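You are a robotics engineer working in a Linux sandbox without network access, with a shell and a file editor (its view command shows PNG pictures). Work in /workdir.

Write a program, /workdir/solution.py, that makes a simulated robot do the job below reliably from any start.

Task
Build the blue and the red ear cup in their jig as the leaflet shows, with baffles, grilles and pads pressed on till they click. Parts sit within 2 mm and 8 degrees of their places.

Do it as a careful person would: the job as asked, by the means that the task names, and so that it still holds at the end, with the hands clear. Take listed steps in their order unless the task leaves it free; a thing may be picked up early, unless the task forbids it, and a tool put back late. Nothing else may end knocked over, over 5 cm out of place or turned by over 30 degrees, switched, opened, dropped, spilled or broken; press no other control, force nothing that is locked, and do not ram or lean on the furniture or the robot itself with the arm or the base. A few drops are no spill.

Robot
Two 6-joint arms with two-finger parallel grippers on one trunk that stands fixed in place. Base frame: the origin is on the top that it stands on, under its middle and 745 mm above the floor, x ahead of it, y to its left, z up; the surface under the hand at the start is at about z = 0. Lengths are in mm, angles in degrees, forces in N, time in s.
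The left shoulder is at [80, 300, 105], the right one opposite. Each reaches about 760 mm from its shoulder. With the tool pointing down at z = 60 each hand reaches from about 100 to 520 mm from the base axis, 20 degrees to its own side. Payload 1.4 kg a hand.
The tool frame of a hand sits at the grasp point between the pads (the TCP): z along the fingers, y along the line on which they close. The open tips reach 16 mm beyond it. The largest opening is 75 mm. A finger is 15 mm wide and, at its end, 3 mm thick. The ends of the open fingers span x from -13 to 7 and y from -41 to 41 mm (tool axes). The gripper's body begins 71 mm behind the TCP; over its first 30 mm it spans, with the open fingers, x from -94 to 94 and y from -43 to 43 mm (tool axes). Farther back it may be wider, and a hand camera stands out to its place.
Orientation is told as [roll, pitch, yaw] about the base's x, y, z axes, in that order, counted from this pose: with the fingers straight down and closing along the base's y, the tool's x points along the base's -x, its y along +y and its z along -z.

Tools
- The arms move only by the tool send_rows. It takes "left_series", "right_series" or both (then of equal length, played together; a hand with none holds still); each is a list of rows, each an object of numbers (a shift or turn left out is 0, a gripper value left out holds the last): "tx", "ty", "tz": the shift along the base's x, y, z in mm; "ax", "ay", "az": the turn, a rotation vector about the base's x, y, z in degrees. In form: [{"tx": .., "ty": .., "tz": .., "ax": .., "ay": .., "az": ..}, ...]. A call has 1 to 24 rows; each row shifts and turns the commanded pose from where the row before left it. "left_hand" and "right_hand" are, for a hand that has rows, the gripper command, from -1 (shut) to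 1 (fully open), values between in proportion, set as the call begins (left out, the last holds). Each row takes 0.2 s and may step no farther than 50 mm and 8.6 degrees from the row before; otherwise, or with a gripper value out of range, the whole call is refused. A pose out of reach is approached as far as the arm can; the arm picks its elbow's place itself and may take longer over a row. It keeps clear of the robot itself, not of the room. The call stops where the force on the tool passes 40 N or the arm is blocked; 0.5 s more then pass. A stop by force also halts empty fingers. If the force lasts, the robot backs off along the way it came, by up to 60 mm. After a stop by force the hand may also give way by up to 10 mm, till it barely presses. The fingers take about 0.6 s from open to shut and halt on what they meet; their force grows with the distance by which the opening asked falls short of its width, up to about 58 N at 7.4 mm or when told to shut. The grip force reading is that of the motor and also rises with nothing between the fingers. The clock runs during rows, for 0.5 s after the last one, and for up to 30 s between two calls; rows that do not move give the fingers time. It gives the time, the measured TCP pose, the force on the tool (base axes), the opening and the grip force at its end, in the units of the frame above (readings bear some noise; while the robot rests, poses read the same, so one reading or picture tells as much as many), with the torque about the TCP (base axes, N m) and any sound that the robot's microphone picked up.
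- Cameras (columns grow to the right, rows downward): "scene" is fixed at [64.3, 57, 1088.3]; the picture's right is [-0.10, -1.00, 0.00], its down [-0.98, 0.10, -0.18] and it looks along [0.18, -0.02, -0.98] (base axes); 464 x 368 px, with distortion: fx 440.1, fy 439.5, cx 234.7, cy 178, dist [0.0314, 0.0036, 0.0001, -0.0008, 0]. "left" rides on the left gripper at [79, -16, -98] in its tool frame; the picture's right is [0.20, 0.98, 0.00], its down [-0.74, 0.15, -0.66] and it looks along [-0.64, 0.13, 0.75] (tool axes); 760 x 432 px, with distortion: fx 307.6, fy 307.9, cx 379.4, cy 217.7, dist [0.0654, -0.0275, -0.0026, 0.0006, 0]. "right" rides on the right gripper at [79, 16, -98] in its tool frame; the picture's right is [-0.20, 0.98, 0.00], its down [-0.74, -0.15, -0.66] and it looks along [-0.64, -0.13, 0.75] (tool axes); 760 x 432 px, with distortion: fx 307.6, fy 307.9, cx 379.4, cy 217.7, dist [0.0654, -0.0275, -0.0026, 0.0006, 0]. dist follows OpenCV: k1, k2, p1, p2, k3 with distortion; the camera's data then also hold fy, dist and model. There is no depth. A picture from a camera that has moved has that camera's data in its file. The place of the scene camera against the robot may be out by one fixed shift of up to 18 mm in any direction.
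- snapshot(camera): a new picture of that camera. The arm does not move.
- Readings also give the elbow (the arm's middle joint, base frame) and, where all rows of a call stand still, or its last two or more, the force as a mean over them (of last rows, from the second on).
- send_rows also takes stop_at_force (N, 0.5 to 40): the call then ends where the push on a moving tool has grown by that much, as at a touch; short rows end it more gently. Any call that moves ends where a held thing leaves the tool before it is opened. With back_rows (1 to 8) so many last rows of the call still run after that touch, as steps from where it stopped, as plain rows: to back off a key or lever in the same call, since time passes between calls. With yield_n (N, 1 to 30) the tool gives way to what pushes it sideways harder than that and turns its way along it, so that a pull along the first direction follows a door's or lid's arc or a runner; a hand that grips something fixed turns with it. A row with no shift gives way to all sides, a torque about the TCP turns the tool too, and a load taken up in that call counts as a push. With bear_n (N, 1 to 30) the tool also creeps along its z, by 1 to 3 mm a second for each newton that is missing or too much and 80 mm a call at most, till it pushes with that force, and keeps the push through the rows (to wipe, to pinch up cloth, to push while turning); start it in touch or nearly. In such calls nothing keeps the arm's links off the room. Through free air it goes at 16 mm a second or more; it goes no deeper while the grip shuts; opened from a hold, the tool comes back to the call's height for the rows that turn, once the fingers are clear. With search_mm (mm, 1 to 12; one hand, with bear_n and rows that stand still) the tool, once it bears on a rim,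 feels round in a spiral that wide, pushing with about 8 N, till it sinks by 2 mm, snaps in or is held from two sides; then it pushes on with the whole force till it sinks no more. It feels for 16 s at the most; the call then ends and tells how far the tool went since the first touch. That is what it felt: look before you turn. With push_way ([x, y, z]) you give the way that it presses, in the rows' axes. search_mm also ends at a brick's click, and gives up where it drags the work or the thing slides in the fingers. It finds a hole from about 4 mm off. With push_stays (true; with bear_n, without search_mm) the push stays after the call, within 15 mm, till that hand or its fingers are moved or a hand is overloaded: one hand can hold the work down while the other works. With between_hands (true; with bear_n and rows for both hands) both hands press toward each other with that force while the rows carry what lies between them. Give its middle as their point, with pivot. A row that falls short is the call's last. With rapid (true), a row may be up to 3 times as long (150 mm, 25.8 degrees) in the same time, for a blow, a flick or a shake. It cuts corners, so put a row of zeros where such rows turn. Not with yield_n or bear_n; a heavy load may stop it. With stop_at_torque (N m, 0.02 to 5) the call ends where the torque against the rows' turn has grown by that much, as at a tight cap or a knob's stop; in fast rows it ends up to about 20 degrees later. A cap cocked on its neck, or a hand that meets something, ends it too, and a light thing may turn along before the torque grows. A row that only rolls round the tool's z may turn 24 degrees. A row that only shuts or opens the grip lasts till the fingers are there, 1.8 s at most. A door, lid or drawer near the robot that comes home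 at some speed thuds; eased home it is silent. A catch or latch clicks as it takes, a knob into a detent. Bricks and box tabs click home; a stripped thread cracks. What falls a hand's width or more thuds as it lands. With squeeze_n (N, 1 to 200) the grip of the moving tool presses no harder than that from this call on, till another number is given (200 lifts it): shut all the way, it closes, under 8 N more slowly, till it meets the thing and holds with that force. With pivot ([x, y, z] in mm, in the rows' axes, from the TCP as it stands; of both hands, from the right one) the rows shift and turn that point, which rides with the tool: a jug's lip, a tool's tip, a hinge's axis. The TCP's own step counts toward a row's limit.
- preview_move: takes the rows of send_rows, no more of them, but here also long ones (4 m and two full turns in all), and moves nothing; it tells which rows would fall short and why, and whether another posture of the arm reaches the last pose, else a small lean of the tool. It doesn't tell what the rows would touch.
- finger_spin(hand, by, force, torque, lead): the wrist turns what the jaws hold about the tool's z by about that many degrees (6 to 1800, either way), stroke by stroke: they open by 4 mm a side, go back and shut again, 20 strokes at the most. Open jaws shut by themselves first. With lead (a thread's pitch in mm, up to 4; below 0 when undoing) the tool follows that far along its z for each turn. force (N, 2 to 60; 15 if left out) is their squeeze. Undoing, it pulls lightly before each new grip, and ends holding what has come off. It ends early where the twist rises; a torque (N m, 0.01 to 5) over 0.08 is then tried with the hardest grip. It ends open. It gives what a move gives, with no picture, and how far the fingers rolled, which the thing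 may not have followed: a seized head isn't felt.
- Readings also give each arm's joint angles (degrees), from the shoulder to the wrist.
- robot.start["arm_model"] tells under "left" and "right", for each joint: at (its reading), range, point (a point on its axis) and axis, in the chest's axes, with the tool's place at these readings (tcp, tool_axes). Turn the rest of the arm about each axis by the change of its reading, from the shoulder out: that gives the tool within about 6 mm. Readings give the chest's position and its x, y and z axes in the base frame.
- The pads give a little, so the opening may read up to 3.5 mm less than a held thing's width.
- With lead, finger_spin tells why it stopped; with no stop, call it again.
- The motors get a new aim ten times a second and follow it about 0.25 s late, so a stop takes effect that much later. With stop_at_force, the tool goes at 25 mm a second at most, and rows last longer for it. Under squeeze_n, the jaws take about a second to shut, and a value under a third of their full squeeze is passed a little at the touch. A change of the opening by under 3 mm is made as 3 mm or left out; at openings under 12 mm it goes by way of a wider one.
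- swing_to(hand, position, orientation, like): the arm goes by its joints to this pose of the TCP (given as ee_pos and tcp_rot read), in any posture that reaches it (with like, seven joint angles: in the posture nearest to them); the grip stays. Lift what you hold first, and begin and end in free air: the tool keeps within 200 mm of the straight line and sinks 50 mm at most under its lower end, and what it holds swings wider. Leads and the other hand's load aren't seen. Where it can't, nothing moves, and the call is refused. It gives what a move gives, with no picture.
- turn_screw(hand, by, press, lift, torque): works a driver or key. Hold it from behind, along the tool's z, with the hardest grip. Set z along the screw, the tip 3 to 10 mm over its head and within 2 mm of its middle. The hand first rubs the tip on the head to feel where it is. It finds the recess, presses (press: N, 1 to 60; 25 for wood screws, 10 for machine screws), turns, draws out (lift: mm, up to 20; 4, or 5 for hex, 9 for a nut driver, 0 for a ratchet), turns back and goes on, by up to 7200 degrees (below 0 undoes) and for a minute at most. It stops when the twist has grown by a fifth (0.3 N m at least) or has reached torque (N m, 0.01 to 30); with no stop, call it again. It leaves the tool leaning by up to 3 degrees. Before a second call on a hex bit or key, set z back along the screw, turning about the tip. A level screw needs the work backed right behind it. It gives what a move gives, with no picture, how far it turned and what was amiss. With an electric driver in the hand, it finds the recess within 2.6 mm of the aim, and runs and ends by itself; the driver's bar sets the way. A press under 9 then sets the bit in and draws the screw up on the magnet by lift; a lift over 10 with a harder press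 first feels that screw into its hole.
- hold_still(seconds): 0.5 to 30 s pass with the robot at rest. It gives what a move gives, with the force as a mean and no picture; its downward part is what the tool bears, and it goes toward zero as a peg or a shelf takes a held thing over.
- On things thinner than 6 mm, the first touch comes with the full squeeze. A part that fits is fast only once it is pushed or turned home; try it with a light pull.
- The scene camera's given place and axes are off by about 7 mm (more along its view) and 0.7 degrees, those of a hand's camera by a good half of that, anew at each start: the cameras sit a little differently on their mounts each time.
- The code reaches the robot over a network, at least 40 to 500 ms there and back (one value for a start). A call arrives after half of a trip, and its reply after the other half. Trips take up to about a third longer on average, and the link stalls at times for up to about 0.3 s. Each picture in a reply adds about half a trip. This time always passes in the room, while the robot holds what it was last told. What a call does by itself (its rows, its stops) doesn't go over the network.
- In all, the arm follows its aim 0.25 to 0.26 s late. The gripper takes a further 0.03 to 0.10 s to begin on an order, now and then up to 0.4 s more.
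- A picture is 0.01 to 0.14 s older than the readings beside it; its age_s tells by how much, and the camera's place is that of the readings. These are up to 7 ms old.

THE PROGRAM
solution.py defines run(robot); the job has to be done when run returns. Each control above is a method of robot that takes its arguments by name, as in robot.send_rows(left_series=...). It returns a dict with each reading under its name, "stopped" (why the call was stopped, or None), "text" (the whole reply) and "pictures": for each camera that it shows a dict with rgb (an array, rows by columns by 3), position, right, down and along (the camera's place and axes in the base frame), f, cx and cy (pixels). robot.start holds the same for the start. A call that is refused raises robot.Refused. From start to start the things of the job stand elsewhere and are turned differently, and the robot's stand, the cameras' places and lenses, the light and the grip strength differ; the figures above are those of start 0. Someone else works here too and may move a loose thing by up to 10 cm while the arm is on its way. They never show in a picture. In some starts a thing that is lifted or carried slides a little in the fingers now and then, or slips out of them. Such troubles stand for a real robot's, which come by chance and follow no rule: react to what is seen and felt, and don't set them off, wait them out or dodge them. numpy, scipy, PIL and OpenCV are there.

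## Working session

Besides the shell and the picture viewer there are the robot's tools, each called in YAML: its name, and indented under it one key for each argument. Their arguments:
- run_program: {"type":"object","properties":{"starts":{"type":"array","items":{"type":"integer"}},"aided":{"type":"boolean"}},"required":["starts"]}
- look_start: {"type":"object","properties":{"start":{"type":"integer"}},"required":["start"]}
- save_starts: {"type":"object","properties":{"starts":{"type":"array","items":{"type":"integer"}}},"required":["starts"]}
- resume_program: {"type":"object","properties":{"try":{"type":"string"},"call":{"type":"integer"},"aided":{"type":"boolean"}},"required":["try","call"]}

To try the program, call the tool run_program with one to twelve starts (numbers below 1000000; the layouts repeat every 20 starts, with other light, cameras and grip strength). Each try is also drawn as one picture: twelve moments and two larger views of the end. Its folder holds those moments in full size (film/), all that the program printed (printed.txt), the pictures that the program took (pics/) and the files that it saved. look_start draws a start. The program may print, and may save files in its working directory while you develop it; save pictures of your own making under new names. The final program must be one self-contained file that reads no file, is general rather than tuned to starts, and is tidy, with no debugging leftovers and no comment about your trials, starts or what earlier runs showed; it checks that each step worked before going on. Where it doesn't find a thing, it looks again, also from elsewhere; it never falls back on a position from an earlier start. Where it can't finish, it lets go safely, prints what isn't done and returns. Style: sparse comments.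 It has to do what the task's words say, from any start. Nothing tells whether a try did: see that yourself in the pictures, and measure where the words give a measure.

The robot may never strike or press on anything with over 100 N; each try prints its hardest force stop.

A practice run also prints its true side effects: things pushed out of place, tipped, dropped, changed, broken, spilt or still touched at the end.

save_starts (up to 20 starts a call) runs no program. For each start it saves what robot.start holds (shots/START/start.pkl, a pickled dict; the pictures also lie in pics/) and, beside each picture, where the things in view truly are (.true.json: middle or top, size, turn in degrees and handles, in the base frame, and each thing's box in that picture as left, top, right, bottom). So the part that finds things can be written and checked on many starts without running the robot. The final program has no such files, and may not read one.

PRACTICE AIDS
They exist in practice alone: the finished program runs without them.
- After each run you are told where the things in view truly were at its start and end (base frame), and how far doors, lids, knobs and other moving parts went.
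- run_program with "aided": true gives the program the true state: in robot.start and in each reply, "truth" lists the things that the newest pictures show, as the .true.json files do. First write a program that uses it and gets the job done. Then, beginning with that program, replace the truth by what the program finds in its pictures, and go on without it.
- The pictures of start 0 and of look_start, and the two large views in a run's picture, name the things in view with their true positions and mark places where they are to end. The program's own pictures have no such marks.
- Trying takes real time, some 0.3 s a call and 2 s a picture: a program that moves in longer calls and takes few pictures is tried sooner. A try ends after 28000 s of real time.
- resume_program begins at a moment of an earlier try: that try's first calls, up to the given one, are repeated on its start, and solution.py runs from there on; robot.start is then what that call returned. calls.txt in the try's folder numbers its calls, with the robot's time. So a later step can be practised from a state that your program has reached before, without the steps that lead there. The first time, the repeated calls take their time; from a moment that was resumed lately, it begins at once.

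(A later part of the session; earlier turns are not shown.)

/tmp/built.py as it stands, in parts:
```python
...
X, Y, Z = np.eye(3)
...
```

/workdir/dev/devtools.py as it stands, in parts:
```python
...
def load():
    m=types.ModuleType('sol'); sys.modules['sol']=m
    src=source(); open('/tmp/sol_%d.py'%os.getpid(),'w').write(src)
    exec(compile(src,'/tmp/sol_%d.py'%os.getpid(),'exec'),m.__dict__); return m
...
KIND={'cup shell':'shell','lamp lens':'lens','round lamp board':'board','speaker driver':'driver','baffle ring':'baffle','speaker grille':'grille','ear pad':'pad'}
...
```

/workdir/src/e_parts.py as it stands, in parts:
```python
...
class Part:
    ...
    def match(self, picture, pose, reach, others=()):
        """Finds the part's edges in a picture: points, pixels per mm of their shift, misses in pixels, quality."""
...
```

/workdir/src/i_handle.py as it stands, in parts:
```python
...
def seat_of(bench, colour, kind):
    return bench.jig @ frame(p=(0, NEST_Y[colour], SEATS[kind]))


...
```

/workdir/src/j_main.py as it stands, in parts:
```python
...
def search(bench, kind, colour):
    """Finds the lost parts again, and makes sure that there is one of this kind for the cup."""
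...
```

View /tmp/b.png

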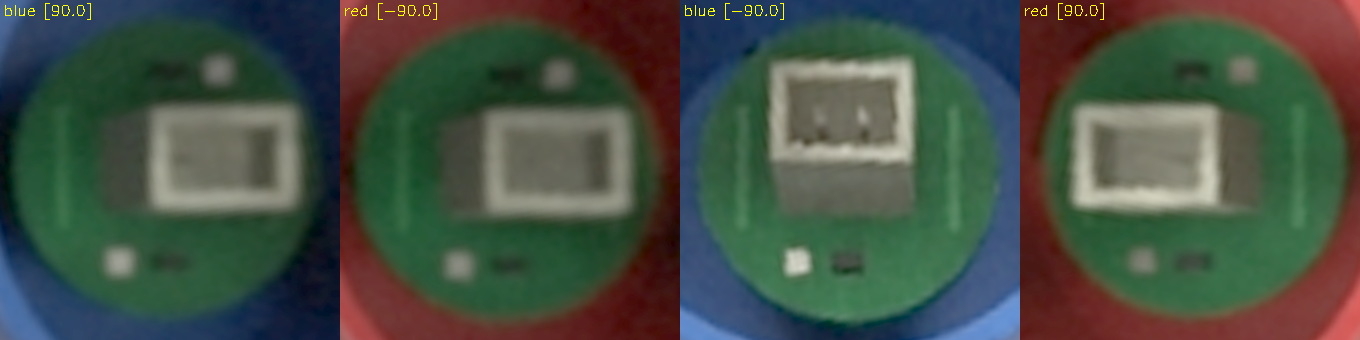

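View /tmp/v.png

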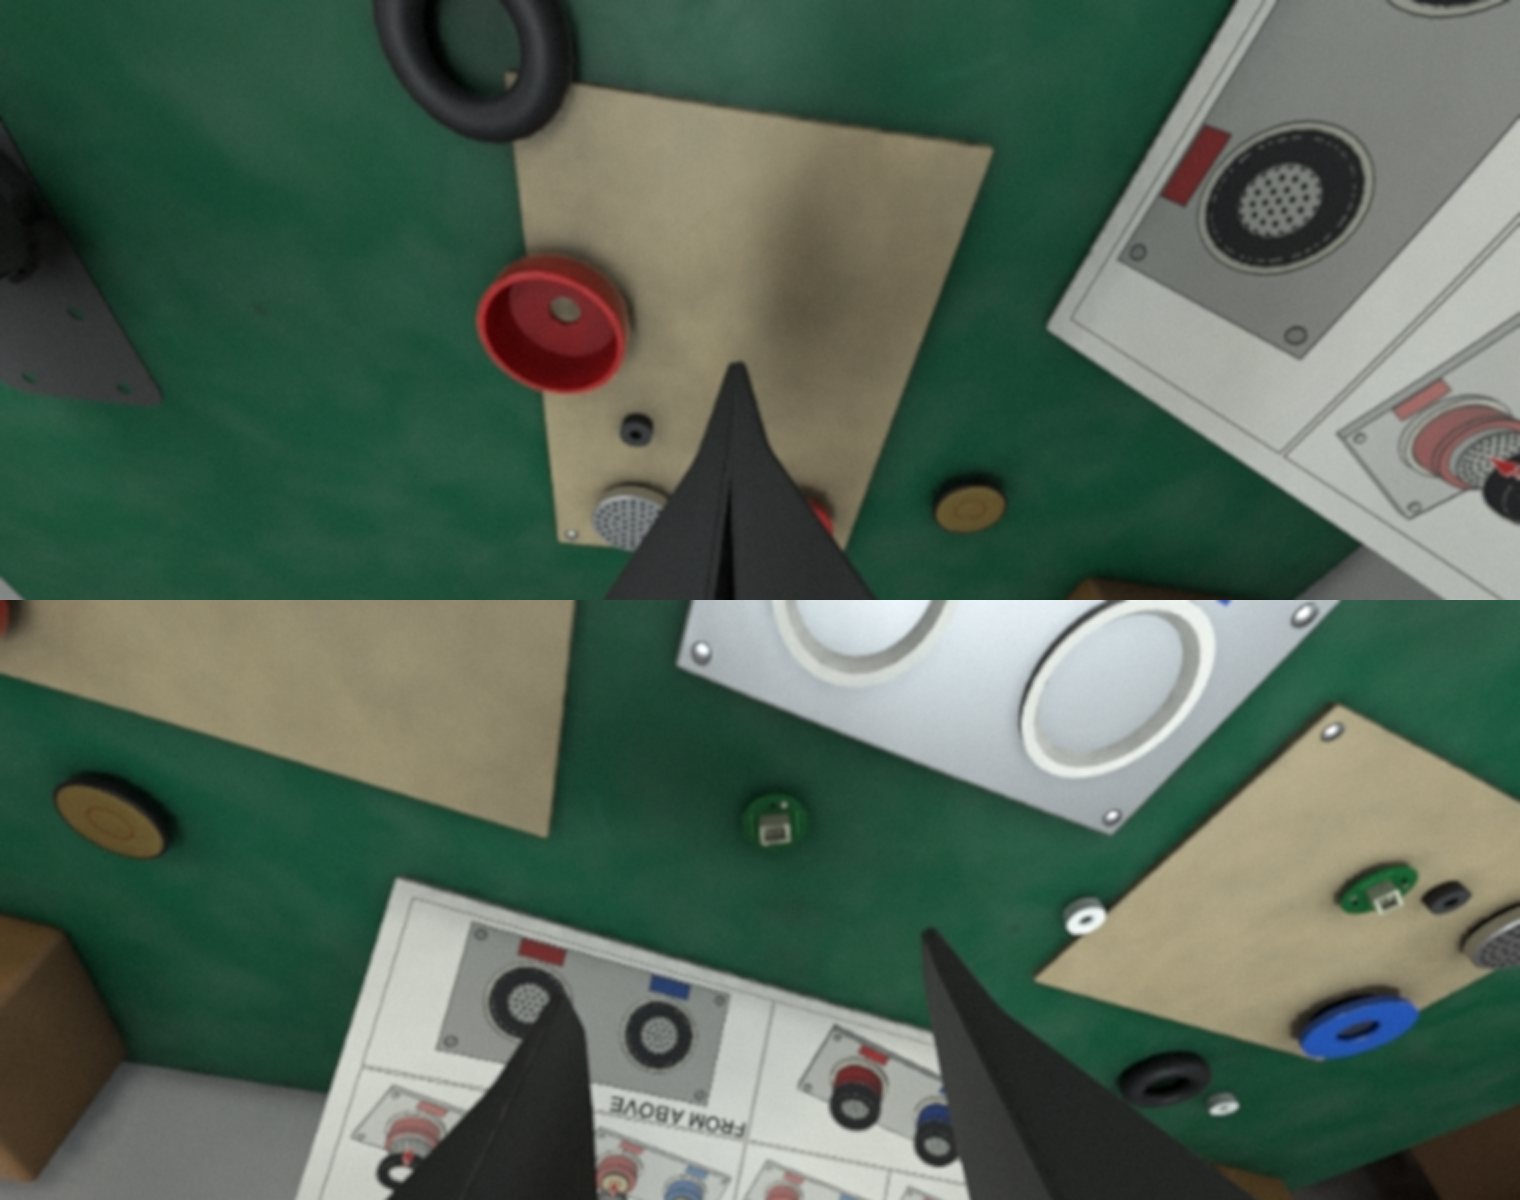

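```bash
cd /workdir; sed -n '1395,1545p' runs/048_start121/log.txt | grep -v "sight \(shell\|grille\|driver\).*agr 0.[0-5]" | cut -c1-210
```

```text
[778] anchor 159 0.82 [ 0.21  1.09  0.5   0.07 -0.05  0.22]
  sight shell pic 149 agr 0.88 at [ 296.4 -136.9   22.4] tilt 0.0 moved [-0.6 -0.2 -0.3] TRUE [296.0, -137.0, 20.0] t0 y-153.0
  sight driver pic 149 agr 0.91 at [ 298.  -137.9   47.7] tilt 0.2 moved [ 0.  0. -0.] TRUE [296.0, -139.0, 48.0] t1 y71.0
  sight driver pic 149 agr 0.93 at [ 298.2 -137.8   47.4] tilt 0.1 moved [ 0.3  0.2 -0.3] TRUE [296.0, -139.0, 48.0] t1 y71.0
[778] held [-0.   0.   0.   0.  -0.1 -0. ] [1.04 0.93]
    828s r n2 tip [ 298.1 -140.9   47. ] F [ 2.2 -0.4 -1.1] gap 38.2  
    829s r n2 tip [ 299.4 -140.    48. ] F [ 0.7  0.6 -0.7] gap 38.2  
[780] settle right 2 [-0.08  0.38 -0.49  0.21 -0.08  0.68]
    830s r n3 tip [ 299.2 -141.    44.2] F [-1.9 -0.2  0.7] gap 38.2  
[781] dipped 3.69 0.83
    831s r n3 tip [ 299.2 -141.    44.1] F [-3.4 -2.2  2.1] gap 38.2  
[783] dipped 0.16 1.56
    832s r n3 tip [ 299.1 -140.9   44.1] F [-4.8 -3.3  3.9] gap 38.2  
[785] dipped 0.02 1.93
  pic 150 right
  sight shell pic 150 agr 0.95 at [ 297.6 -137.6   22.7] tilt 0.0 moved [ 0.5 -1.  -0. ] TRUE [296.0, -137.0, 20.0] t0 y-153.0
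  sight driver pic 150 agr 0.86 at [ 297.9 -140.7   42.7] tilt 1.2 moved [ 0. -0. -0.] TRUE [296.0, -142.0, 43.0] t2 y71.0
  sight driver pic 150 agr 0.86 at [ 298.  -140.7   42.6] tilt 1.1 moved [ 0.1  0.  -0.1] TRUE [296.0, -142.0, 43.0] t2 y71.0
[786] held [-0.  -0.   0.  -0.  -0.1  0. ] [0.99 0.86]
[786] felt -0.43 1.3 [ 0.7 -4.2  6.7] [ 0.6   0.25 -0.76]
    834s r n3 tip [ 299.5 -140.9   45.8] F [-0.5  1.1 -4.7] gap 38.2  
    835s r n3 tip [ 298.1 -136.5   47.7] F [5.  3.5 0.7] gap 38.2  
    836s r n2 tip [ 298.1 -134.1   47.3] F [-0.7  0.3  0.8] gap 38.2  
    837s r n2 tip [ 299.1 -135.9   46.3] F [ 2.2  0.2 -0.4] gap 38.2  
    838s r n2 tip [ 298.8 -135.6   46.3] F [-2.4 -1.8 -1.6] gap 38.2  
[792] settle right 3 [-0.21  0.16 -0.25  0.22 -0.22  1.04]
  pic 151 right
  sight shell pic 151 agr 0.93 at [ 296.9 -136.8   22.7] tilt 0.0 moved [-0.1 -0.1 -0. ] TRUE [296.0, -137.0, 20.0] t0 y-153.0
  sight driver pic 151 agr 0.91 at [ 298.1 -136.4   45.3] tilt 0.3 moved [ 0.1  0.1 -0.2] TRUE [297.0, -137.0, 46.0] t1 y70.0
  sight driver pic 151 agr 0.89 at [ 298.5 -136.3   44.8] tilt 0.3 moved [ 0.5  0.2 -0.6] TRUE [297.0, -137.0, 46.0] t1 y70.0
[793] held [-0.1 -0.   0.2  0.   0.  -0. ] [1.04 0.89]
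[793] aim [0. 0. 0.] [ 0.33 -0.18  0.  ] 9.49 0.3
    840s r n3 tip [ 298.8 -135.5   44.4] F [-3.5 -1.2  0.5] gap 38.2  
[794] dipped 1.91 0.55
    841s r n3 tip [ 298.7 -135.3   44.5] F [-1.7 -1.2  1.7] gap 38.2  
[795] dipped -0.06 0.79
    842s r n3 tip [ 298.4 -135.3   43.3] F [-1.2 -1.2  1.4] gap 38.2  
[796] dipped 1.15 0.79
    843s r n3 tip [ 298.3 -135.3   43.3] F [-1.8 -1.6  1.2] gap 38.2  
[797] dipped 0.05 1.02
    844s r n3 tip [ 298.1 -135.5   41.9] F [-0.8 -2.3  2.3] gap 38.2  
[799] dipped 1.32 0.99
  pic 152 right
  sight shell pic 152 agr 0.96 at [ 296.9 -136.2   22.7] tilt 0.0 moved [-0.2  0.5 -0. ] TRUE [296.0, -137.0, 20.0] t0 y-153.0
  sight driver pic 152 agr 0.78 at [ 297.3 -136.9   40.8] tilt 1.3 moved [ 0.1  0.  -0.2] TRUE [296.0, -138.0, 41.0] t2 y70.0
  sight driver pic 152 agr 0.77 at [ 297.5 -136.8   40.5] tilt 1.3 moved [ 0.4  0.1 -0.4] TRUE [296.0, -138.0, 41.0] t2 y70.0
[800] held [-0.1 -0.   0.2 -0.   0.1  0. ] [0.91 0.77]
[800] sunk driver 0 [-0.04 -0.4   4.99] 1.2
    846s r n2 tip [ 298.4 -136.2   41.7] F [-0.1 -0.4  0. ] gap 38.2  
    847s r n4 tip [ 298.2 -136.    41.7] F [3.4 0.9 0.5] gap 46.2 {'right_hand': 0.22666666666666657} 
    849s r n6 tip [ 298.6 -135.5   66.1] F [-0.3  0.9 -3.2] gap 46.2  
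  pic 153 right
[804] anchor 174 0.83 [ 0.76  0.14  0.24  0.03 -0.04 -0.23]
  sight shell pic 153 agr 0.85 at [ 296.6 -136.7   22.5] tilt 0.0 moved [-0.5 -0.1 -0.3] TRUE [296.0, -137.0, 20.0] t0 y-153.0
  sight driver pic 153 agr 0.94 at [ 297.2 -136.6   35.6] tilt 0.1 moved [ 0.1  0.1 -0.4] TRUE [296.0, -137.0, 36.0] t0 y70.0
  sight driver pic 153 agr 0.94 at [ 297.2 -136.6   35.5] tilt 0.4 moved [ 0.2  0.  -2.5] TRUE [296.0, -137.0, 36.0] t0 y70.0
[804] rests driver [ 0.13  0.06 -0.39] 0.1 -0.02 -0.18 0
step grille blue call 710
[808] plan grille blue [318. 265.  16.] 1.9 ('left', np.int64(345), 4)
    856s r n12 tip [ 231.2 -422.2  126. ] F [-0.6  1.2 -3.2] gap 46.2  
[811] go right [ 232. -420.  140.] 6.600378352779515 10
    857s l n4 tip [233.4 374.7 122.9] F [-2.5 -1.2 -2.2] gap 59.2 {'left_hand': 0.5733333333333333} 
    860s l n9 tip [313.5 263.   49.5] F [-4.7  2.6 -1.7] gap 59.2 {'left_hand': 0.5733333333333333} 
[813] go left [318. 265.  68.] 31.734192887646216 7
  pic 154 left
  sight grille pic 154 agr 0.62 at [318.5 264.6  15. ] tilt 2.4 moved [ 0.3 -0.8 -1.1] TRUE [317.0, 265.0, 16.0] t0 y-90.0
    862s l n5 tip [317.4 264.9  24.1] F [-1.5 -0.6  3.8] gap 59.2  
  pic 155 left
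  sight grille pic 155 agr 0.60 at [320.5 264.7  12.7] tilt 0.1 moved [0.2 0.3 0.7] TRUE [317.0, 265.0, 16.0] t0 y-90.0
    863s l n3 tip [319.1 265.2  15.9] F [-0.6 -1.4  2.3] gap 59.2  
    864s l n2 tip [319.  265.4  10.9] F [ 3.7 -1.7 -1.5] gap 59.2  
    866s l n2 tip [319.6 264.4  10.6] F [ 1.5 -0.4 -0.6] gap 59.2  
[817] settle left 2 [ 0.07  0.07  0.19  0.07 -0.52 -0.21]
[817] miss [-0.1 -0.1 -0.2 -0.1  0.5  0.2]
    868s l n7 tip [319.5 264.4  10.6] F [ 0.6 -0.4 -0.5] gap 43.6 {'squeeze_n': 30, 'left_hand': -1.0} 
[819] gripped grille 45 43.6
    869s l n5 tip [320.9 263.9  33.2] F [-0.7 -0.6 -4.7] gap 43.6  
  pic 156 left
  sight grille pic 156 agr 0.60 at [320.7 264.6  37.3] tilt 1.2 moved [0.2 0.5 0.1] TRUE [318.0, 264.0, 38.0] t0 y-90.0
  sight grille pic 156 agr 0.61 at [321.  264.7  37. ] tilt 0.6 moved [ 0.5  0.6 -0.1] TRUE [318.0, 264.0, 38.0] t0 y-90.0
  sight grille pic 156 agr 0.61 at [321.4 264.6  36.3] tilt 0.4 moved [0.9 0.6 3.2] TRUE [318.0, 264.0, 38.0] t0 y-90.0
  sight grille pic 156 agr 0.61 at [318.5 264.7  36.7] tilt 10.4 moved [-1.2  0.5 -0.2] TRUE [318.0, 264.0, 38.0] t0 y-90.0
  sight grille pic 156 agr 0.67 at [323.3 264.5  37. ] tilt 8.6 moved [ 2.2  0.5 -0.2] TRUE [318.0, 264.0, 38.0] t0 y-90.0
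  sight grille pic 156 agr 0.60 at [322.2 264.5  35.4] tilt 1.2 moved [-1.7  0.9  3.1] TRUE [318.0, 264.0, 38.0] t0 y-90.0
[821] held [-0.1  0.5 -0.1 -0.3 -0.2  0. ] [0.73 0.61 0.56 0.58 0.64 0.34 0.09 0.31 0.51 0.52]
    873s l n13 tip [292.6 -37.4  63.3] F [-5.2  9.2 -3.7] gap 43.6  
[825] go left [296. -33.  79.] 19.403120625368587 11
  pic 157 left
[826] anchor 143 0.72 [ 0.29 -0.34  0.19 -0.04  0.09  0.11]
  sight shell pic 157 agr 0.90 at [296.5 -32.4  22.5] tilt 0.0 moved [-0.5  0.3 -0.3] TRUE [296.0, -33.0, 20.0] t0 y-100.0
  sight grille pic 157 agr 0.61 at [293.1 -36.5  67.6] tilt 0.4 moved [ 0.2  0.1 -0.1] TRUE [291.0, -35.0, 69.0] t1 y-131.0
  sight grille pic 157 agr 0.60 at [293.2 -36.6  67.5] tilt 0.9 moved [ 0.3  0.  -0.2] TRUE [291.0, -35.0, 69.0] t1 y-131.0
[826] held [-0.   0.2  0.1 -0.1  0.   0. ] [0.74 0.6 ]
    875s l n5 tip [298.9 -34.7  49.3] F [ 1.7 -5.2  1.6] gap 43.6  
    876s l n2 tip [297.  -33.5  47.1] F [-0.5 -0.2 -1.7] gap 43.6  
[829] settle left 1 [-0.34  0.09 -0.42  0.26 -0.43 -0.19]
  pic 158 left
[830] anchor 136 0.74 [ 0.32 -0.27  0.45  0.    0.04 -0.03]
  sight shell pic 158 agr 0.80 at [296.5 -32.5  22.5] tilt 0.0 moved [-0.5  0.1 -0.2] TRUE [296.0, -33.0, 20.0] t0 y-100.0
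  sight grille pic 158 agr 0.61 at [297.4 -32.3  50.9] tilt 0.4 moved [0.  0.1 0.1] TRUE [295.0, -31.0, 52.0] t1 y-130.0
  sight grille pic 158 agr 0.65 at [297.1 -31.7  51.6] tilt 1.1 moved [-0.3  0.7  0.8] TRUE [295.0, -31.0, 52.0] t1 y-130.0
[830] held [ 0.   0.1 -0.1 -0.1 -0.   0. ] [0.74 0.65]
    877s l n2 tip [296.6 -33.9  45.3] F [-3.1  5.4 -2.4] gap 43.6  
    878s l n2 tip [295.9 -33.3  43.3] F [-1.6  2.9 -2.3] gap 43.6  
    879s l n2 tip [296.5 -32.9  43.5] F [-1.2  2.3 -1.9] gap 43.6  
    880s l n2 tip [296.6 -33.1  43.6] F [-0.6  2.5 -1.9] gap 43.6  
    881s l n2 tip [296.5 -33.1  43.6] F [-2.8  4.1 -2.6] gap 43.6  
    882s l n2 tip [298.  -34.5  43.5] F [-1.1  0.6 -0.5] gap 43.6  
    884s l n2 tip [296.  -32.7  43.9] F [-0.6  1.8 -1.7] gap 43.6  
    884s l n2 tip [297.3 -34.4  43.6] F [ 3.2 -5.1  1.5] gap 43.6  
    886s l n2 tip [296.1 -32.4  43.5] F [-0.5  0.7  0. ] gap 43.6  
[841] regained left [0. 0. 0.] [-0.06  0.01  0.    0.17  0.02 -0.02]
[841] settle left 9 [ 0.67 -1.24  0.28 -0.34 -0.7  -0.72]
  pic 159 left
  sight shell pic 159 agr 0.82 at [297.2 -33.   22.7] tilt 0.0 moved [ 0.2 -0.4 -0. ] TRUE [296.0, -33.0, 20.0] t0 y-100.0
  sight grille pic 159 agr 0.63 at [296.6 -31.8  48.1] tilt 0.6 moved [-0.   0.   0.1] TRUE [294.0, -31.0, 49.0] t1 y-129.0
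  sight grille pic 159 agr 0.65 at [296.3 -31.2  48.7] tilt 1.3 moved [-0.4  0.6  0.7] TRUE [294.0, -31.0, 49.0] t1 y-129.0
[842] held [ 0.  -0.  -0.1 -0.1 -0.   0. ] [0.76 0.65]
[842] aim [ 0.1 -0.1 -0. ] [-0.62  0.96  0.  ] 7.36 0.6
    888s l n2 tip [296.9 -33.5  43.5] F [ 0.4 -1.  -0.8] gap 43.6  
[843] settle left 1 [-0.1  -0.12  0.3  -0.01 -0.49 -0.7 ]
  pic 160 left
  sight shell pic 160 agr 0.80 at [297.  -32.5  22.7] tilt 0.0 moved [-0.   0.2 -0. ] TRUE [296.0, -33.0, 20.0] t0 y-100.0
  sight grille pic 160 agr 0.64 at [297.  -32.1  48.5] tilt 1.3 moved [-0.5  0.7  0.9] TRUE [295.0, -32.0, 49.0] t1 y-129.0
  sight grille pic 160 agr 0.69 at [295.2 -30.8  51.5] tilt 3.3 moved [ 0.2 -0.3 -0.9] TRUE [295.0, -32.0, 49.0] t1 y-129.0
  sight grille pic 160 agr 0.61 at [298.6 -34.4  45. ] tilt 2.3 moved [-1.2  0.8  2.2] TRUE [295.0, -32.0, 49.0] t1 y-129.0
[844] held [-0.  -0.1  0.  -0.1 -0.   0. ] [0.71 0.64 0.54 0.45 0.55 0.31 0.22 0.28 0.61 0.53]
[844] aim [ 0.1 -0.1 -0. ] [ 0.15 -0.03  0.  ] 7.0 0.5
    889s l n2 tip [296.9 -33.8  43.5] F [ 1.3 -2.   0.6] gap 43.6  
    890s l n4 tip [297.1 -33.7  43.6] F [ 3.1 -4.4  2.3] gap 51.6 {'left_hand': 0.3600000000000001} 
    892s l n6 tip [295.3 -32.3  63.4] F [-5.2  6.2 -2.8] gap 51.6  
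  pic 161 left
[849] anchor 158 0.74 [-0.21 -0.17  0.68 -0.05 -0.04 -0.07]
  sight shell pic 161 agr 0.96 at [297.4 -33.   22.4] tilt 0.0 moved [ 0.4 -0.3 -0.3] TRUE [297.0, -33.0, 20.0] t0 y-93.0
```

```bash
cd /workdir; cat > dev/hid2.py <<'EOF'
"""after which step the lens and the board of each cup were last listed, and their state then"""
import sys,glob,os,pickle,re; sys.path.insert(0,'/workdir/dev')
import devtools as D, numpy as np
m=D.load()
for pat in sys.argv[1:]:
  for run in sorted(glob.glob(f'/workdir/runs/{pat}*')):
    if not os.path.exists(run+'/data.pkl'): continue
    d=pickle.load(open(run+'/data.pkl','rb')); b=d['bench']
    if not d['truths'] or not d['truths'][-1]: continue
    out=[]
    for c in ('blue','red'):
        seat=m.seat_of(b,c,'shell')[:3,3]; last={}; stage='-'
        for i,T in enumerate(d['truths']):
            here={D.KIND[t['name']]:t for t in T if t['name'] in D.KIND and np.hypot(*(t['centre']-seat)[:2])<12}
            for k,z in (('baffle',33),('driver',36),('grille',41),('pad',46)):
                if k in here and abs(here[k]['centre'][2]-z)<.6 and list(m.SEATS).index(k)>(list(m.SEATS).index(stage) if stage!='-' else 0): stage=k
            for k in ('lens','board'):
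                if k in here: last[k]=f"{k}@{stage} z{here[k]['centre'][2]:.0f} t{here[k]['tilt']}"+(f" y{here[k]['yaw']:.0f}" if k=='board' else '')
        out.append(' '.join(last.values()))
    print(os.path.basename(run),' | '.join(out))
EOF
python dev/hid2.py 041 042 043 045 046 047 048
```

```text
041_start84 lens@pad z14 t0 board@pad z21 t0 y91 | lens@pad z14 t0 board@pad z21 t0 y-87
041_start85 lens@pad z14 t0 board@pad z21 t0 y-91 | lens@- z14 t0 board@pad z21 t0 y87
041_start86 lens@pad z14 t0 board@pad z21 t0 y88 | lens@pad z14 t0 board@pad z21 t0 y89
041_start87 lens@pad z14 t0 board@pad z21 t0 y94 | lens@pad z14 t0 board@pad z21 t0 y90
042_start88 lens@pad z14 t0 board@pad z21 t0 y-90 | lens@pad z14 t0 board@pad z21 t0 y90
042_start89 lens@- z14 t0 board@pad z21 t0 y-90 | lens@- z14 t0 board@pad z21 t0 y-90
042_start90 lens@pad z14 t0 board@pad z21 t0 y89 | lens@pad z14 t0 board@pad z21 t0 y-92
042_start91 lens@pad z14 t0 board@driver z21 t0 y-91 | lens@pad z14 t0 board@pad z21 t0 y89
042_start92 lens@pad z14 t0 board@pad z21 t0 y-90 | lens@pad z14 t0 board@pad z21 t0 y90
042_start93 lens@pad z14 t0 board@pad z21 t0 y90 | lens@pad z14 t0 board@pad z21 t0 y91
042_start94 lens@pad z14 t0 board@pad z21 t0 y90 | lens@pad z14 t0 board@pad z21 t0 y96
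042_start95 lens@pad z14 t0 board@pad z21 t0 y-90 | lens@pad z14 t0 board@pad z21 t0 y91
043_start112 lens@pad z14 t0 board@pad z21 t0 y-89 | lens@pad z14 t0 board@pad z21 t0 y89
043_start96 lens@pad z14 t0 board@pad z21 t0 y-89 | lens@pad z14 t0 board@pad z21 t0 y-91
043_start98 lens@pad z14 t0 board@pad z21 t0 y90 | lens@pad z14 t0 board@pad z21 t0 y-90
043_start99 lens@pad z14 t0 board@pad z21 t0 y91 | lens@pad z14 t0 board@pad z21 t0 y89
045_start101 lens@- z14 t0 board@driver z21 t0 y-90 | lens@- z14 t0 board@pad z21 t0 y-90
045_start102 lens@- z14 t0 board@pad z21 t0 y-88 | lens@- z14 t0 board@driver z21 t0 y-90
045_start103 lens@pad z14 t0 board@pad z21 t0 y-89 | lens@pad z14 t0 board@driver z21 t0 y-90
045_start104 lens@baffle z14 t0 board@pad z21 t0 y90 | lens@pad z14 t0 board@pad z21 t0 y-90
045_start105 lens@pad z14 t0 board@pad z21 t0 y-90 | lens@pad z14 t0 board@pad z21 t0 y90
045_start106 lens@pad z14 t0 board@pad z21 t0 y91 | lens@pad z14 t0 board@pad z21 t0 y91
045_start107 lens@pad z14 t0 board@pad z21 t0 y89 | lens@pad z14 t0 board@pad z21 t0 y91
045_start108 lens@pad z14 t0 board@pad z21 t0 y-90 | lens@pad z14 t0 board@pad z21 t0 y90
046_start109 lens@pad z14 t0 board@pad z21 t0 y90 | lens@pad z14 t0 board@pad z21 t0 y-89
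046_start110 lens@driver z14 t0 board@driver z21 t0 y89 | lens@baffle z14 t0 board@baffle z21 t0 y-90
046_start111 lens@- z14 t0 board@- z21 t0 y-75 | lens@- z14 t0 board@- z21 t0 y90
046_start113 lens@driver z14 t0 board@driver z21 t0 y89 | lens@baffle z14 t0 board@baffle z21 t0 y89
047_start114 lens@- z14 t0 board@pad z21 t0 y91 | lens@- z14 t0 board@baffle z21 t1 y90
047_start115 lens@pad z14 t0 board@pad z21 t0 y-90 | lens@pad z14 t0 board@pad z21 t0 y89
047_start116 lens@pad z14 t0 board@pad z21 t0 y-91 | lens@pad z14 t0 board@pad z21 t0 y-89
047_start117 lens@- z25 t1 | 
047_start118 lens@- z14 t0 board@- z21 t0 y90 | lens@- z14 t0
048_start117 lens@- z14 t0 | 
048_start118 lens@pad z14 t0 board@pad z21 t0 y90 | lens@pad z14 t0 board@pad z21 t0 y89
048_start120 lens@- z14 t0 board@driver z21 t0 y-88 | lens@- z14 t0 board@driver z21 t0 y-90
048_start121 lens@pad z16 t33 board@driver z21 t0 y-90 | lens@- z14 t0 board@pad z21 t0 y-90
```

```bash
cd /workdir; cat dev/jolt.py; cat dev/jolt2.py; ls runs | cut -d_ -f1 | uniq -c | tail -22
```

```text
"""which actions turn or upset a seated board"""
import sys,glob,os,pickle,re,collections; sys.path.insert(0,'/workdir/dev')
import devtools as D, numpy as np
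m=D.load(); S=collections.defaultdict(list)
for pat in sys.argv[1:]:
  for run in sorted(glob.glob(f'/workdir/runs/{pat}*')):
    if not os.path.exists(run+'/data.pkl'): continue
    d=pickle.load(open(run+'/data.pkl','rb')); b=d['bench']
    if not d['truths'] or not d['truths'][-1]: continue
    acts={}; cur=set(); plan=None
    for l in open(run+'/log.txt'):
        g=re.match(r'  pic (\d+)',l)
        if g: acts[int(g[1])]=[plan,cur]; cur=set(); k=int(g[1]); continue
        g=re.search(r'\] plan (\w+) (blue|red)',l)
        if g: plan=(g[1],g[2])
        for w in ('dipped','press','squared','settle'):
            if '] '+w in l: cur.add(w)
        if '_hand' in l: cur.add('hand')
        if '] felt' in l: acts[k][1].add('felt')
    for c in ('blue','red'):
        seat=m.seat_of(b,c,'shell')[:3,3]; prev=None
        for i,T in enumerate(d['truths']):
            plan,a=acts.get(i,(None,0))
            t=[t for t in T if t['name']=='round lamp board' and np.hypot(*(t['centre']-seat)[:2])<5 and abs(t['centre'][2]-21)<4]
            if not t: continue
            t=t[0]
            if prev and prev[0]==i-1 and prev[1]['tilt']<3 and plan and plan[1]==c:
                what='press' if 'press' in a else 'feel' if 'felt' in a else 'sink' if 'dipped' in a else 'open' if 'hand' in a else 'hover' if 'settle' in a else 'other'
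                S[(list(m.SEATS).index(plan[0]),plan[0],what)].append(99 if t['tilt']>10 else abs((t['yaw']-prev[1]['yaw']+180)%360-180))
            prev=(i,t)
for k,v in sorted(S.items()):
    v=np.array(v); print(k[1:],len(v),'upset',(v==99).sum(),'rms %.1f'%np.sqrt(np.mean(v[v<99]**2)),'>=3:',sorted(int(x) for x in v[(v>=3)&(v<99)]))
"""list the events that turned a seated board by 3 degrees or more"""
import sys,glob,os,pickle,re,collections; sys.path.insert(0,'/workdir/dev')
import devtools as D, numpy as np
m=D.load(); least=float(os.environ.get('L',3))
for pat in sys.argv[1:]:
  for run in sorted(glob.glob(f'/workdir/runs/{pat}*')):
    if not os.path.exists(run+'/data.pkl'): continue
    d=pickle.load(open(run+'/data.pkl','rb')); b=d['bench']
    if not d['truths'] or not d['truths'][-1]: continue
    acts={}; cur=set(); plan=None
    for l in open(run+'/log.txt'):
        g=re.match(r'  pic (\d+)',l)
        if g: acts[int(g[1])]=[plan,cur]; cur=set(); k=int(g[1]); continue
        g=re.search(r'\] plan (\w+) (blue|red)',l)
        if g: plan=(g[1],g[2])
        for w in ('dipped','press','settle'):
            if '] '+w in l: cur.add(w)
        if '_hand' in l: cur.add('hand')
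    for c in ('blue','red'):
        seat=m.seat_of(b,c,'shell')[:3,3]; prev=None
        for i,T in enumerate(d['truths']):
            plan,a=acts.get(i,(None,0))
            t={D.KIND[t['name']]:t for t in T if t['name'] in D.KIND and np.hypot(*(t['centre']-seat)[:2])<5}
            if 'board' not in t or 'shell' not in t or abs(t['board']['centre'][2]-21)>4: continue
            if prev and prev[0]==i-1 and prev[1]['board']['tilt']<3 and plan and plan[1]==c and plan[0]!='board':
                dy={k:(t[k]['yaw']-prev[1][k]['yaw']+180)%360-180 for k in ('shell','lens','board') if k in t and k in prev[1]}
                if abs(dy['board'])>=least or t['board']['tilt']>10: print(f'{run[14:]}:{c}:{i}',plan[0],sorted(a),dy,'tilt',t['shell']['tilt'],t['board']['tilt'])
            prev=(i,t)
      8 030
      1 031
      1 032
      1 033
      1 034
      1 035
      8 036
      1 037
      8 038
      2 039
      4 040
      4 041
      8 042
      4 043
      1 044
      8 045
      4 046
      6 047
      4 048
     10 049
     10 050
      1 051
```

```bash
cd /workdir; cat > dev/jolt3.py <<'EOF'
"""how much each action turns or shifts the shell, and the board in it"""
import sys,glob,os,pickle,re,collections; sys.path.insert(0,'/workdir/dev')
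import devtools as D, numpy as np
m=D.load(); S=collections.defaultdict(list); ev=[]
for pat in sys.argv[1:]:
  for run in sorted(glob.glob(f'/workdir/runs/{pat}*')):
    if not os.path.exists(run+'/data.pkl'): continue
    d=pickle.load(open(run+'/data.pkl','rb')); b=d['bench']
    if not d['truths'] or not d['truths'][-1]: continue
    acts={}; cur=set(); plan=None
    for l in open(run+'/log.txt'):
        g=re.match(r'  pic (\d+)',l)
        if g: acts[int(g[1])]=[plan,cur]; cur=set(); k=int(g[1]); continue
        g=re.search(r'\] plan (\w+) (blue|red)',l)
        if g: plan=(g[1],g[2])
        for w in ('dipped','press','settle','FAKESLIP'):
            if '] '+w in l: cur.add(w)
        if '_hand' in l: cur.add('hand')
        if '] felt' in l: acts[k][1].add('felt')
    for c in ('blue','red'):
        seat=m.seat_of(b,c,'shell')[:3,3]; prev=None
        for i,T in enumerate(d['truths']):
            plan,a=acts.get(i,(None,0))
            t={D.KIND[t['name']]:t for t in T if t['name'] in D.KIND and np.hypot(*(t['centre']-seat)[:2])<8}
            if 'shell' not in t: continue
            if prev and prev[0]==i-1 and plan and plan[1]==c and plan[0] in('baffle','driver','grille','pad') and 'FAKESLIP' not in a:
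                what='press' if 'press' in a else 'feel' if 'felt' in a else 'sink' if 'dipped' in a else 'open' if 'hand' in a else 'hover' if 'settle' in a else 'other'
                dy={k:(t[k]['yaw']-prev[1][k]['yaw']+180)%360-180 for k in ('shell','lens','board') if k in t and k in prev[1]}
                S[(list(m.SEATS).index(plan[0]),plan[0],what)].append(abs(dy['shell']))
                p=prev[1].get(plan[0])
                ev.append((os.path.basename(run),c,i,plan[0],what,dy,p and np.array(p['centre'])-prev[1]['shell']['centre'],p and p['tilt'],t.get(plan[0]) and np.array(t[plan[0]]['centre'])-t['shell']['centre']))
            prev=(i,t)
for k,v in sorted(S.items()):
    v=np.array(v); print(k[1:],len(v),'rms %.1f'%np.sqrt(np.mean(v**2)),'>=3:',sorted(int(x) for x in v[(v>=3)]))
pickle.dump(ev,open('/tmp/ev.pkl','wb'))
for e in ev:
    if max(map(abs,e[5].values()))>=3: print(*e)
EOF
python dev/jolt3.py 041 042 043 045 046 047 048
```

```text
('baffle', 'hover') 228 rms 0.1 >=3: []
('baffle', 'open') 243 rms 0.7 >=3: [10]
('baffle', 'other') 180 rms 0.0 >=3: []
('baffle', 'press') 79 rms 0.2 >=3: []
('baffle', 'sink') 2 rms 0.0 >=3: []
('driver', 'feel') 64 rms 0.1 >=3: []
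('driver', 'hover') 200 rms 0.1 >=3: []
('driver', 'open') 606 rms 0.2 >=3: [3]
('driver', 'other') 144 rms 0.0 >=3: []
('driver', 'sink') 66 rms 0.3 >=3: []
('grille', 'hover') 178 rms 0.0 >=3: []
('grille', 'open') 224 rms 0.5 >=3: [7]
('grille', 'other') 140 rms 0.0 >=3: []
('grille', 'press') 62 rms 0.1 >=3: []
('pad', 'hover') 177 rms 0.1 >=3: []
('pad', 'open') 205 rms 0.1 >=3: []
('pad', 'other') 148 rms 0.0 >=3: []
('pad', 'press') 62 rms 0.2 >=3: []
('pad', 'sink') 1 rms 0.0 >=3: []
041_start87 blue 127 driver open {'shell': 3.0, 'lens': 4.0, 'board': 4.0} [ 0.  0. 19.] 1 [ 0.  0. 16.]
046_start111 blue 153 baffle open {'shell': 10.0, 'lens': 4.0, 'board': 18.0} [ 1. -1. 16.] 180 [ 3.  4. 16.]
048_start121 blue 161 grille open {'shell': 7.0, 'lens': 8.0} [-1.  1. 29.] 1 [ 1.  0. 22.]
```

```bash
cd /workdir; python - <<'EOF'
import pickle,collections,numpy as np
ev=pickle.load(open('/tmp/ev.pkl','rb'))
for kind,z in (('baffle',13),('driver',16),('grille',21),('pad',26)):
    C=collections.Counter(); A=collections.Counter(); H=collections.Counter(); Y=collections.Counter()
    for e in ev:
        if e[3]==kind and e[4]=='open' and e[6] is not None and e[8] is not None and e[6][2]>z+1.5 and e[8][2]<e[6][2]-1:
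            C[round(float(np.hypot(*e[6][:2])),1)]+=1; H[int(e[6][2]-z)]+=1; A[(round(float(np.hypot(*e[8][:2])),1),int(e[8][2]-z))]+=1; Y[int(abs(e[5]['shell']))]+=1
    print(kind,'offset',sorted(C.items()),'\n   height',sorted(H.items()),'\n   after',sorted(A.items()),'\n   yaw',sorted(Y.items()))
for e in ev:
    if e[3]=='grille' and e[4]=='open' and e[6] is not None and e[8] is not None and e[6][2]>23 and (np.hypot(*e[6][:2])>1.2 or e[5]['shell']): print(*e)
EOF
sed -n '1545,1580p' runs/048_start121/log.txt | cut -c1-200
```

```text
baffle offset [(0.0, 41), (1.0, 29), (1.4, 5)] 
   height [(5, 1), (6, 8), (7, 33), (8, 24), (9, 6), (10, 3)] 
   after [((0.0, 1), 50), ((0.0, 3), 3), ((1.0, 1), 15), ((1.0, 3), 3), ((1.4, 1), 2), ((1.4, 3), 2)] 
   yaw [(0, 70), (1, 5)]
driver offset [(0.0, 38), (1.0, 22), (1.4, 1), (2.2, 1)] 
   height [(2, 8), (3, 7), (4, 16), (5, 29), (6, 2)] 
   after [((0.0, 0), 39), ((1.0, 0), 21), ((1.4, 0), 2)] 
   yaw [(0, 57), (1, 3), (2, 1), (3, 1)]
grille offset [(0.0, 29), (1.0, 21), (1.4, 12), (2.2, 1), (3.6, 1)] 
   height [(5, 1), (6, 11), (7, 26), (8, 24), (9, 1), (14, 1)] 
   after [((0.0, 1), 40), ((1.0, 1), 21), ((1.4, 1), 2), ((5.0, 3), 1)] 
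   yaw [(0, 63), (7, 1)]
pad offset [(0.0, 22), (1.0, 31), (1.4, 6), (2.0, 1), (3.2, 1)] 
   height [(5, 1), (8, 5), (9, 26), (10, 21), (11, 8)] 
   after [((0.0, 1), 47), ((1.0, 1), 14)] 
   yaw [(0, 59), (1, 2)]
042_start90 red 173 grille open {'shell': 0.0, 'lens': 0.0, 'board': 0.0} [-1.  1. 29.] 1 [ 0.  0. 22.]
042_start91 blue 164 grille open {'shell': 0.0, 'lens': 0.0} [ 1. -1. 28.] 1 [-1.  1. 22.]
042_start91 red 172 grille open {'shell': 0.0, 'lens': 0.0, 'board': 0.0} [ 1.  1. 27.] 3 [ 0.  0. 22.]
042_start92 blue 177 grille open {'shell': 0.0, 'lens': 0.0, 'board': 0.0} [-1. -1. 29.] 1 [ 0.  0. 22.]
042_start92 red 185 grille open {'shell': 0.0, 'lens': 0.0, 'board': 0.0} [-3. -2. 35.] 8 [-4. -3. 24.]
042_start92 red 188 grille open {'shell': 0.0, 'lens': 0.0, 'board': 0.0} [-4. -3. 24.] 9 [-4. -3. 24.]
042_start92 red 190 grille open {'shell': 0.0, 'lens': 0.0, 'board': 0.0} [-4. -3. 24.] 9 [-2. -1. 46.]
042_start92 red 195 grille open {'shell': 0.0, 'lens': 0.0, 'board': 0.0} [ 1. -1. 28.] 1 [ 0.  0. 22.]
042_start94 red 175 grille open {'shell': 0.0, 'lens': 0.0, 'board': 0.0} [ 1.  1. 27.] 0 [ 0.  1. 22.]
045_start101 red 153 grille open {'shell': 0.0, 'board': 0.0} [ 1. -1. 29.] 1 [ 0.  0. 22.]
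045_start104 red 185 grille open {'shell': 0.0, 'lens': 0.0, 'board': 0.0} [ 1.  1. 27.] 1 [ 0.  0. 22.]
045_start105 red 169 grille open {'shell': 0.0, 'lens': 0.0, 'board': 0.0} [ 1.  1. 27.] 2 [ 0.  0. 22.]
047_start114 red 195 grille open {'shell': 0.0} [-1. -1. 29.] 0 [ 0.  0. 22.]
047_start116 red 171 grille open {'shell': 0.0, 'lens': 1.0, 'board': 0.0} [-1. -2. 29.] 1 [ 0.  0. 22.]
048_start118 blue 209 grille open {'shell': 0.0, 'lens': 0.0, 'board': 0.0} [-1.  1. 29.] 1 [ 0.  0. 22.]
048_start121 blue 161 grille open {'shell': 7.0, 'lens': 8.0} [-1.  1. 29.] 1 [ 1.  0. 22.]
  sight grille pic 161 agr 0.57 at [297.2 -33.   43.4] tilt 3.2 moved [-0.2  0.1 -0.6] TRUE [298.0, -33.0, 42.0] t0 y-148.0
[849] rests grille [ 0.45 -0.53  1.19] 0.1 0.05 2.34 0
    894s l n3 tip [298.5 -33.6  66. ] F [-2.8  6.8 -2.4] gap 25.6 {'left_hand': -0.30666666666666664} 
    895s l n3 tip [297.3 -31.2  48.8] F [ 1.2 -1.6  2.2] gap 25.6  
    896s l n2 tip [296.4 -32.   47.8] F [-2.1  4.6 -2.2] gap 25.6  
    897s l n2 tip [296.4 -32.   47.8] F [-2.   3.9 -2.3] gap 25.6  
    898s l n2 tip [297.3 -33.7  47.6] F [ 0.2 -0.7 -0.5] gap 25.6  
    899s l n2 tip [296.8 -32.2  48. ] F [ 2.2 -4.   1. ] gap 25.6  
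[852] settle left 4 [ 0.28 -0.42  0.15  0.04 -0.31  0.3 ]
    900s l n3 tip [296.6 -32.8  48.1] F [-0.2  0.5  0.9] gap 25.6  
[853] dipped -0.08 1.3
    902s l n3 tip [296.3 -32.3  45.8] F [-1.5  1.8  2.4] gap 25.6  
[854] dipped 2.22 1.55
    903s l n3 tip [296.1 -31.8  45.6] F [-6.   9.8  0.4] gap 25.6  
[857] dipped 0.24 1.94
    904s l n3 tip [295.9 -31.9  45.7] F [-5.3  8.6  2.1] gap 25.6  
[859] dipped -0.07 2.36
    906s l n6 tip [295.8 -32.1  45.7] F [ 3.3 -5.5 12.5] gap 25.6  
[863] press 5 [-1.2  0.6  0.1  0.2  0.7 -0.3] [ 3.3 -5.5 12.5]
    908s l n6 tip [295.4 -31.5  45.3] F [ 3.5 -4.9 19. ] gap 25.6  
[866] press 10 [-1.6  1.1 -0.3  0.2  0.7 -0.3] [ 3.5 -4.9 19. ]
    909s l n6 tip [294.7 -31.1  44.8] F [ 1.5 -1.  22.4] gap 25.6  
[870] press 15 [-2.3  1.6 -0.8  0.2  0.9 -0.3] [ 1.5 -1.  22.4]
    911s l n6 tip [293.9 -30.6  42.2] F [-0.9  1.5 27.8] gap 25.6  ['heard: snap']
[873] press 20 [-3.1  2.  -3.4  0.3  1.1 -0.3] [-0.9  1.5 27.8]
    913s l n5 tip [295.9 -31.6  44.2] F [-0.9  0.7  2. ] gap 25.6  
    915s l n6 tip [296.5 -32.4  71.1] F [-5.7  9.7 -3.2] gap 25.6  
  pic 162 left
[880] anchor 149 0.74 [-0.84  0.26 -0.25  0.   -0.04 -0.11]
  sight shell pic 162 agr 0.75 at [297.4 -32.8  22.5] tilt 0.0 moved [ 0.3 -0.2 -0.3] TRUE [297.0, -33.0, 20.0] t0 y-93.0
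  sight grille pic 162 agr 0.52 at [297.3 -32.8  40.4] tilt 0.1 moved [ 0.3 -0.1 -0.3] TRUE [297.0, -33.0, 41.0] t0 y-148.0
  sight grille pic 162 agr 0.61 at [297.3 -33.2  41.9] tilt 1.2 moved [ 0.2 -0.6 -0.7] TRUE [297.0, -33.0, 41.0] t0 y-148.0
  sight grille pic 162 agr 0.72 at [298.2 -33.6  40.2] tilt 1.0 moved [ 0.7 -0.5 -1.7] TRUE [297.0, -33.0, 41.0] t0 y-148.0
[880] rests grille [ 1.17 -1.01 -0.48] 1.0 -0.09 2.27 0
step grille red call 764
[881] plan grille red [ 316. -436.   16.] 1.9 ('right', np.int64(330), 4)
```

```bash
cd /workdir; sed -i "s/for k in ('shell','lens','board') if k in t and k in prev\[1\]}/for k in ('shell','lens','board',plan[0]) if k in t and k in prev[1]}/; s/if max(map(abs,e\[5\].values()))>=3: print(\*e)/pass/" dev/jolt3.py; python dev/jolt3.py 038 040 041 042 043 045 046 047 048 | tail -12; python - <<'EOF'
import pickle,collections,numpy as np
ev=pickle.load(open('/tmp/ev.pkl','rb'))
for kind,z in (('baffle',13),('driver',16),('grille',21),('pad',26)):
    C=collections.defaultdict(list)
    for e in ev:
        if e[0]>='041' and e[3]==kind and e[4]=='open' and e[6] is not None and e[8] is not None and e[6][2]>z+1.5 and e[8][2]<e[6][2]-1:
            C[round(float(np.hypot(*e[6][:2])),1)].append(int(abs(e[5][kind])))
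    for k,v in sorted(C.items()): print(kind,k,sorted(v))
EOF
```

```text
('grille', 'feel') 5 rms 0.0 >=3: []
('grille', 'hover') 214 rms 0.0 >=3: []
('grille', 'open') 260 rms 0.4 >=3: [7]
('grille', 'other') 169 rms 0.0 >=3: []
('grille', 'press') 75 rms 0.2 >=3: []
('grille', 'sink') 13 rms 0.8 >=3: []
('pad', 'feel') 4 rms 0.0 >=3: []
('pad', 'hover') 211 rms 0.1 >=3: []
('pad', 'open') 245 rms 0.1 >=3: []
('pad', 'other') 180 rms 0.0 >=3: []
('pad', 'press') 75 rms 0.2 >=3: []
('pad', 'sink') 15 rms 0.4 >=3: []
baffle 0.0 [0, 0, 0, 0, 0, 0, 0, 0, 0, 0, 0, 0, 0, 0, 0, 0, 0, 0, 0, 0, 0, 0, 0, 0, 0, 0, 0, 0, 0, 0, 0, 0, 0, 0, 0, 0, 0, 1, 1, 1, 1]
baffle 1.0 [0, 0, 0, 0, 0, 0, 0, 0, 0, 0, 0, 0, 0, 0, 0, 0, 0, 0, 0, 1, 1, 1, 1, 1, 1, 1, 1, 1, 2]
baffle 1.4 [0, 0, 0, 1, 2]
driver 0.0 [0, 0, 0, 0, 0, 0, 0, 0, 0, 0, 0, 0, 0, 0, 0, 0, 0, 0, 0, 0, 0, 0, 0, 0, 1, 1, 1, 1, 1, 1, 1, 1, 1, 1, 1, 1, 2, 2]
driver 1.0 [0, 0, 0, 0, 0, 0, 0, 0, 0, 0, 0, 0, 0, 0, 1, 1, 1, 1, 1, 1, 1, 1]
driver 1.4 [0]
driver 2.2 [1]
grille 0.0 [0, 0, 0, 0, 0, 0, 0, 0, 0, 0, 0, 0, 0, 0, 0, 0, 0, 0, 0, 0, 0, 1, 1, 1, 1, 1, 1, 2, 2]
grille 1.0 [0, 0, 0, 0, 0, 0, 0, 0, 0, 0, 0, 1, 1, 1, 1, 1, 1, 1, 1, 2, 2]
grille 1.4 [0, 0, 0, 0, 0, 0, 0, 0, 1, 1, 1, 19]
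grille 2.2 [3]
grille 3.6 [1]
pad 0.0 [0, 0, 0, 0, 0, 0, 0, 0, 0, 0, 0, 0, 0, 0, 0, 0, 0, 0, 0, 0, 0, 0]
pad 1.0 [0, 0, 0, 0, 0, 0, 0, 0, 0, 0, 0, 0, 0, 0, 0, 0, 0, 0, 0, 0, 0, 0, 0, 0, 0, 1, 1, 1, 1, 2, 3]
pad 1.4 [0, 0, 1, 1, 1, 2]
pad 2.0 [2]
pad 3.2 [2]
```

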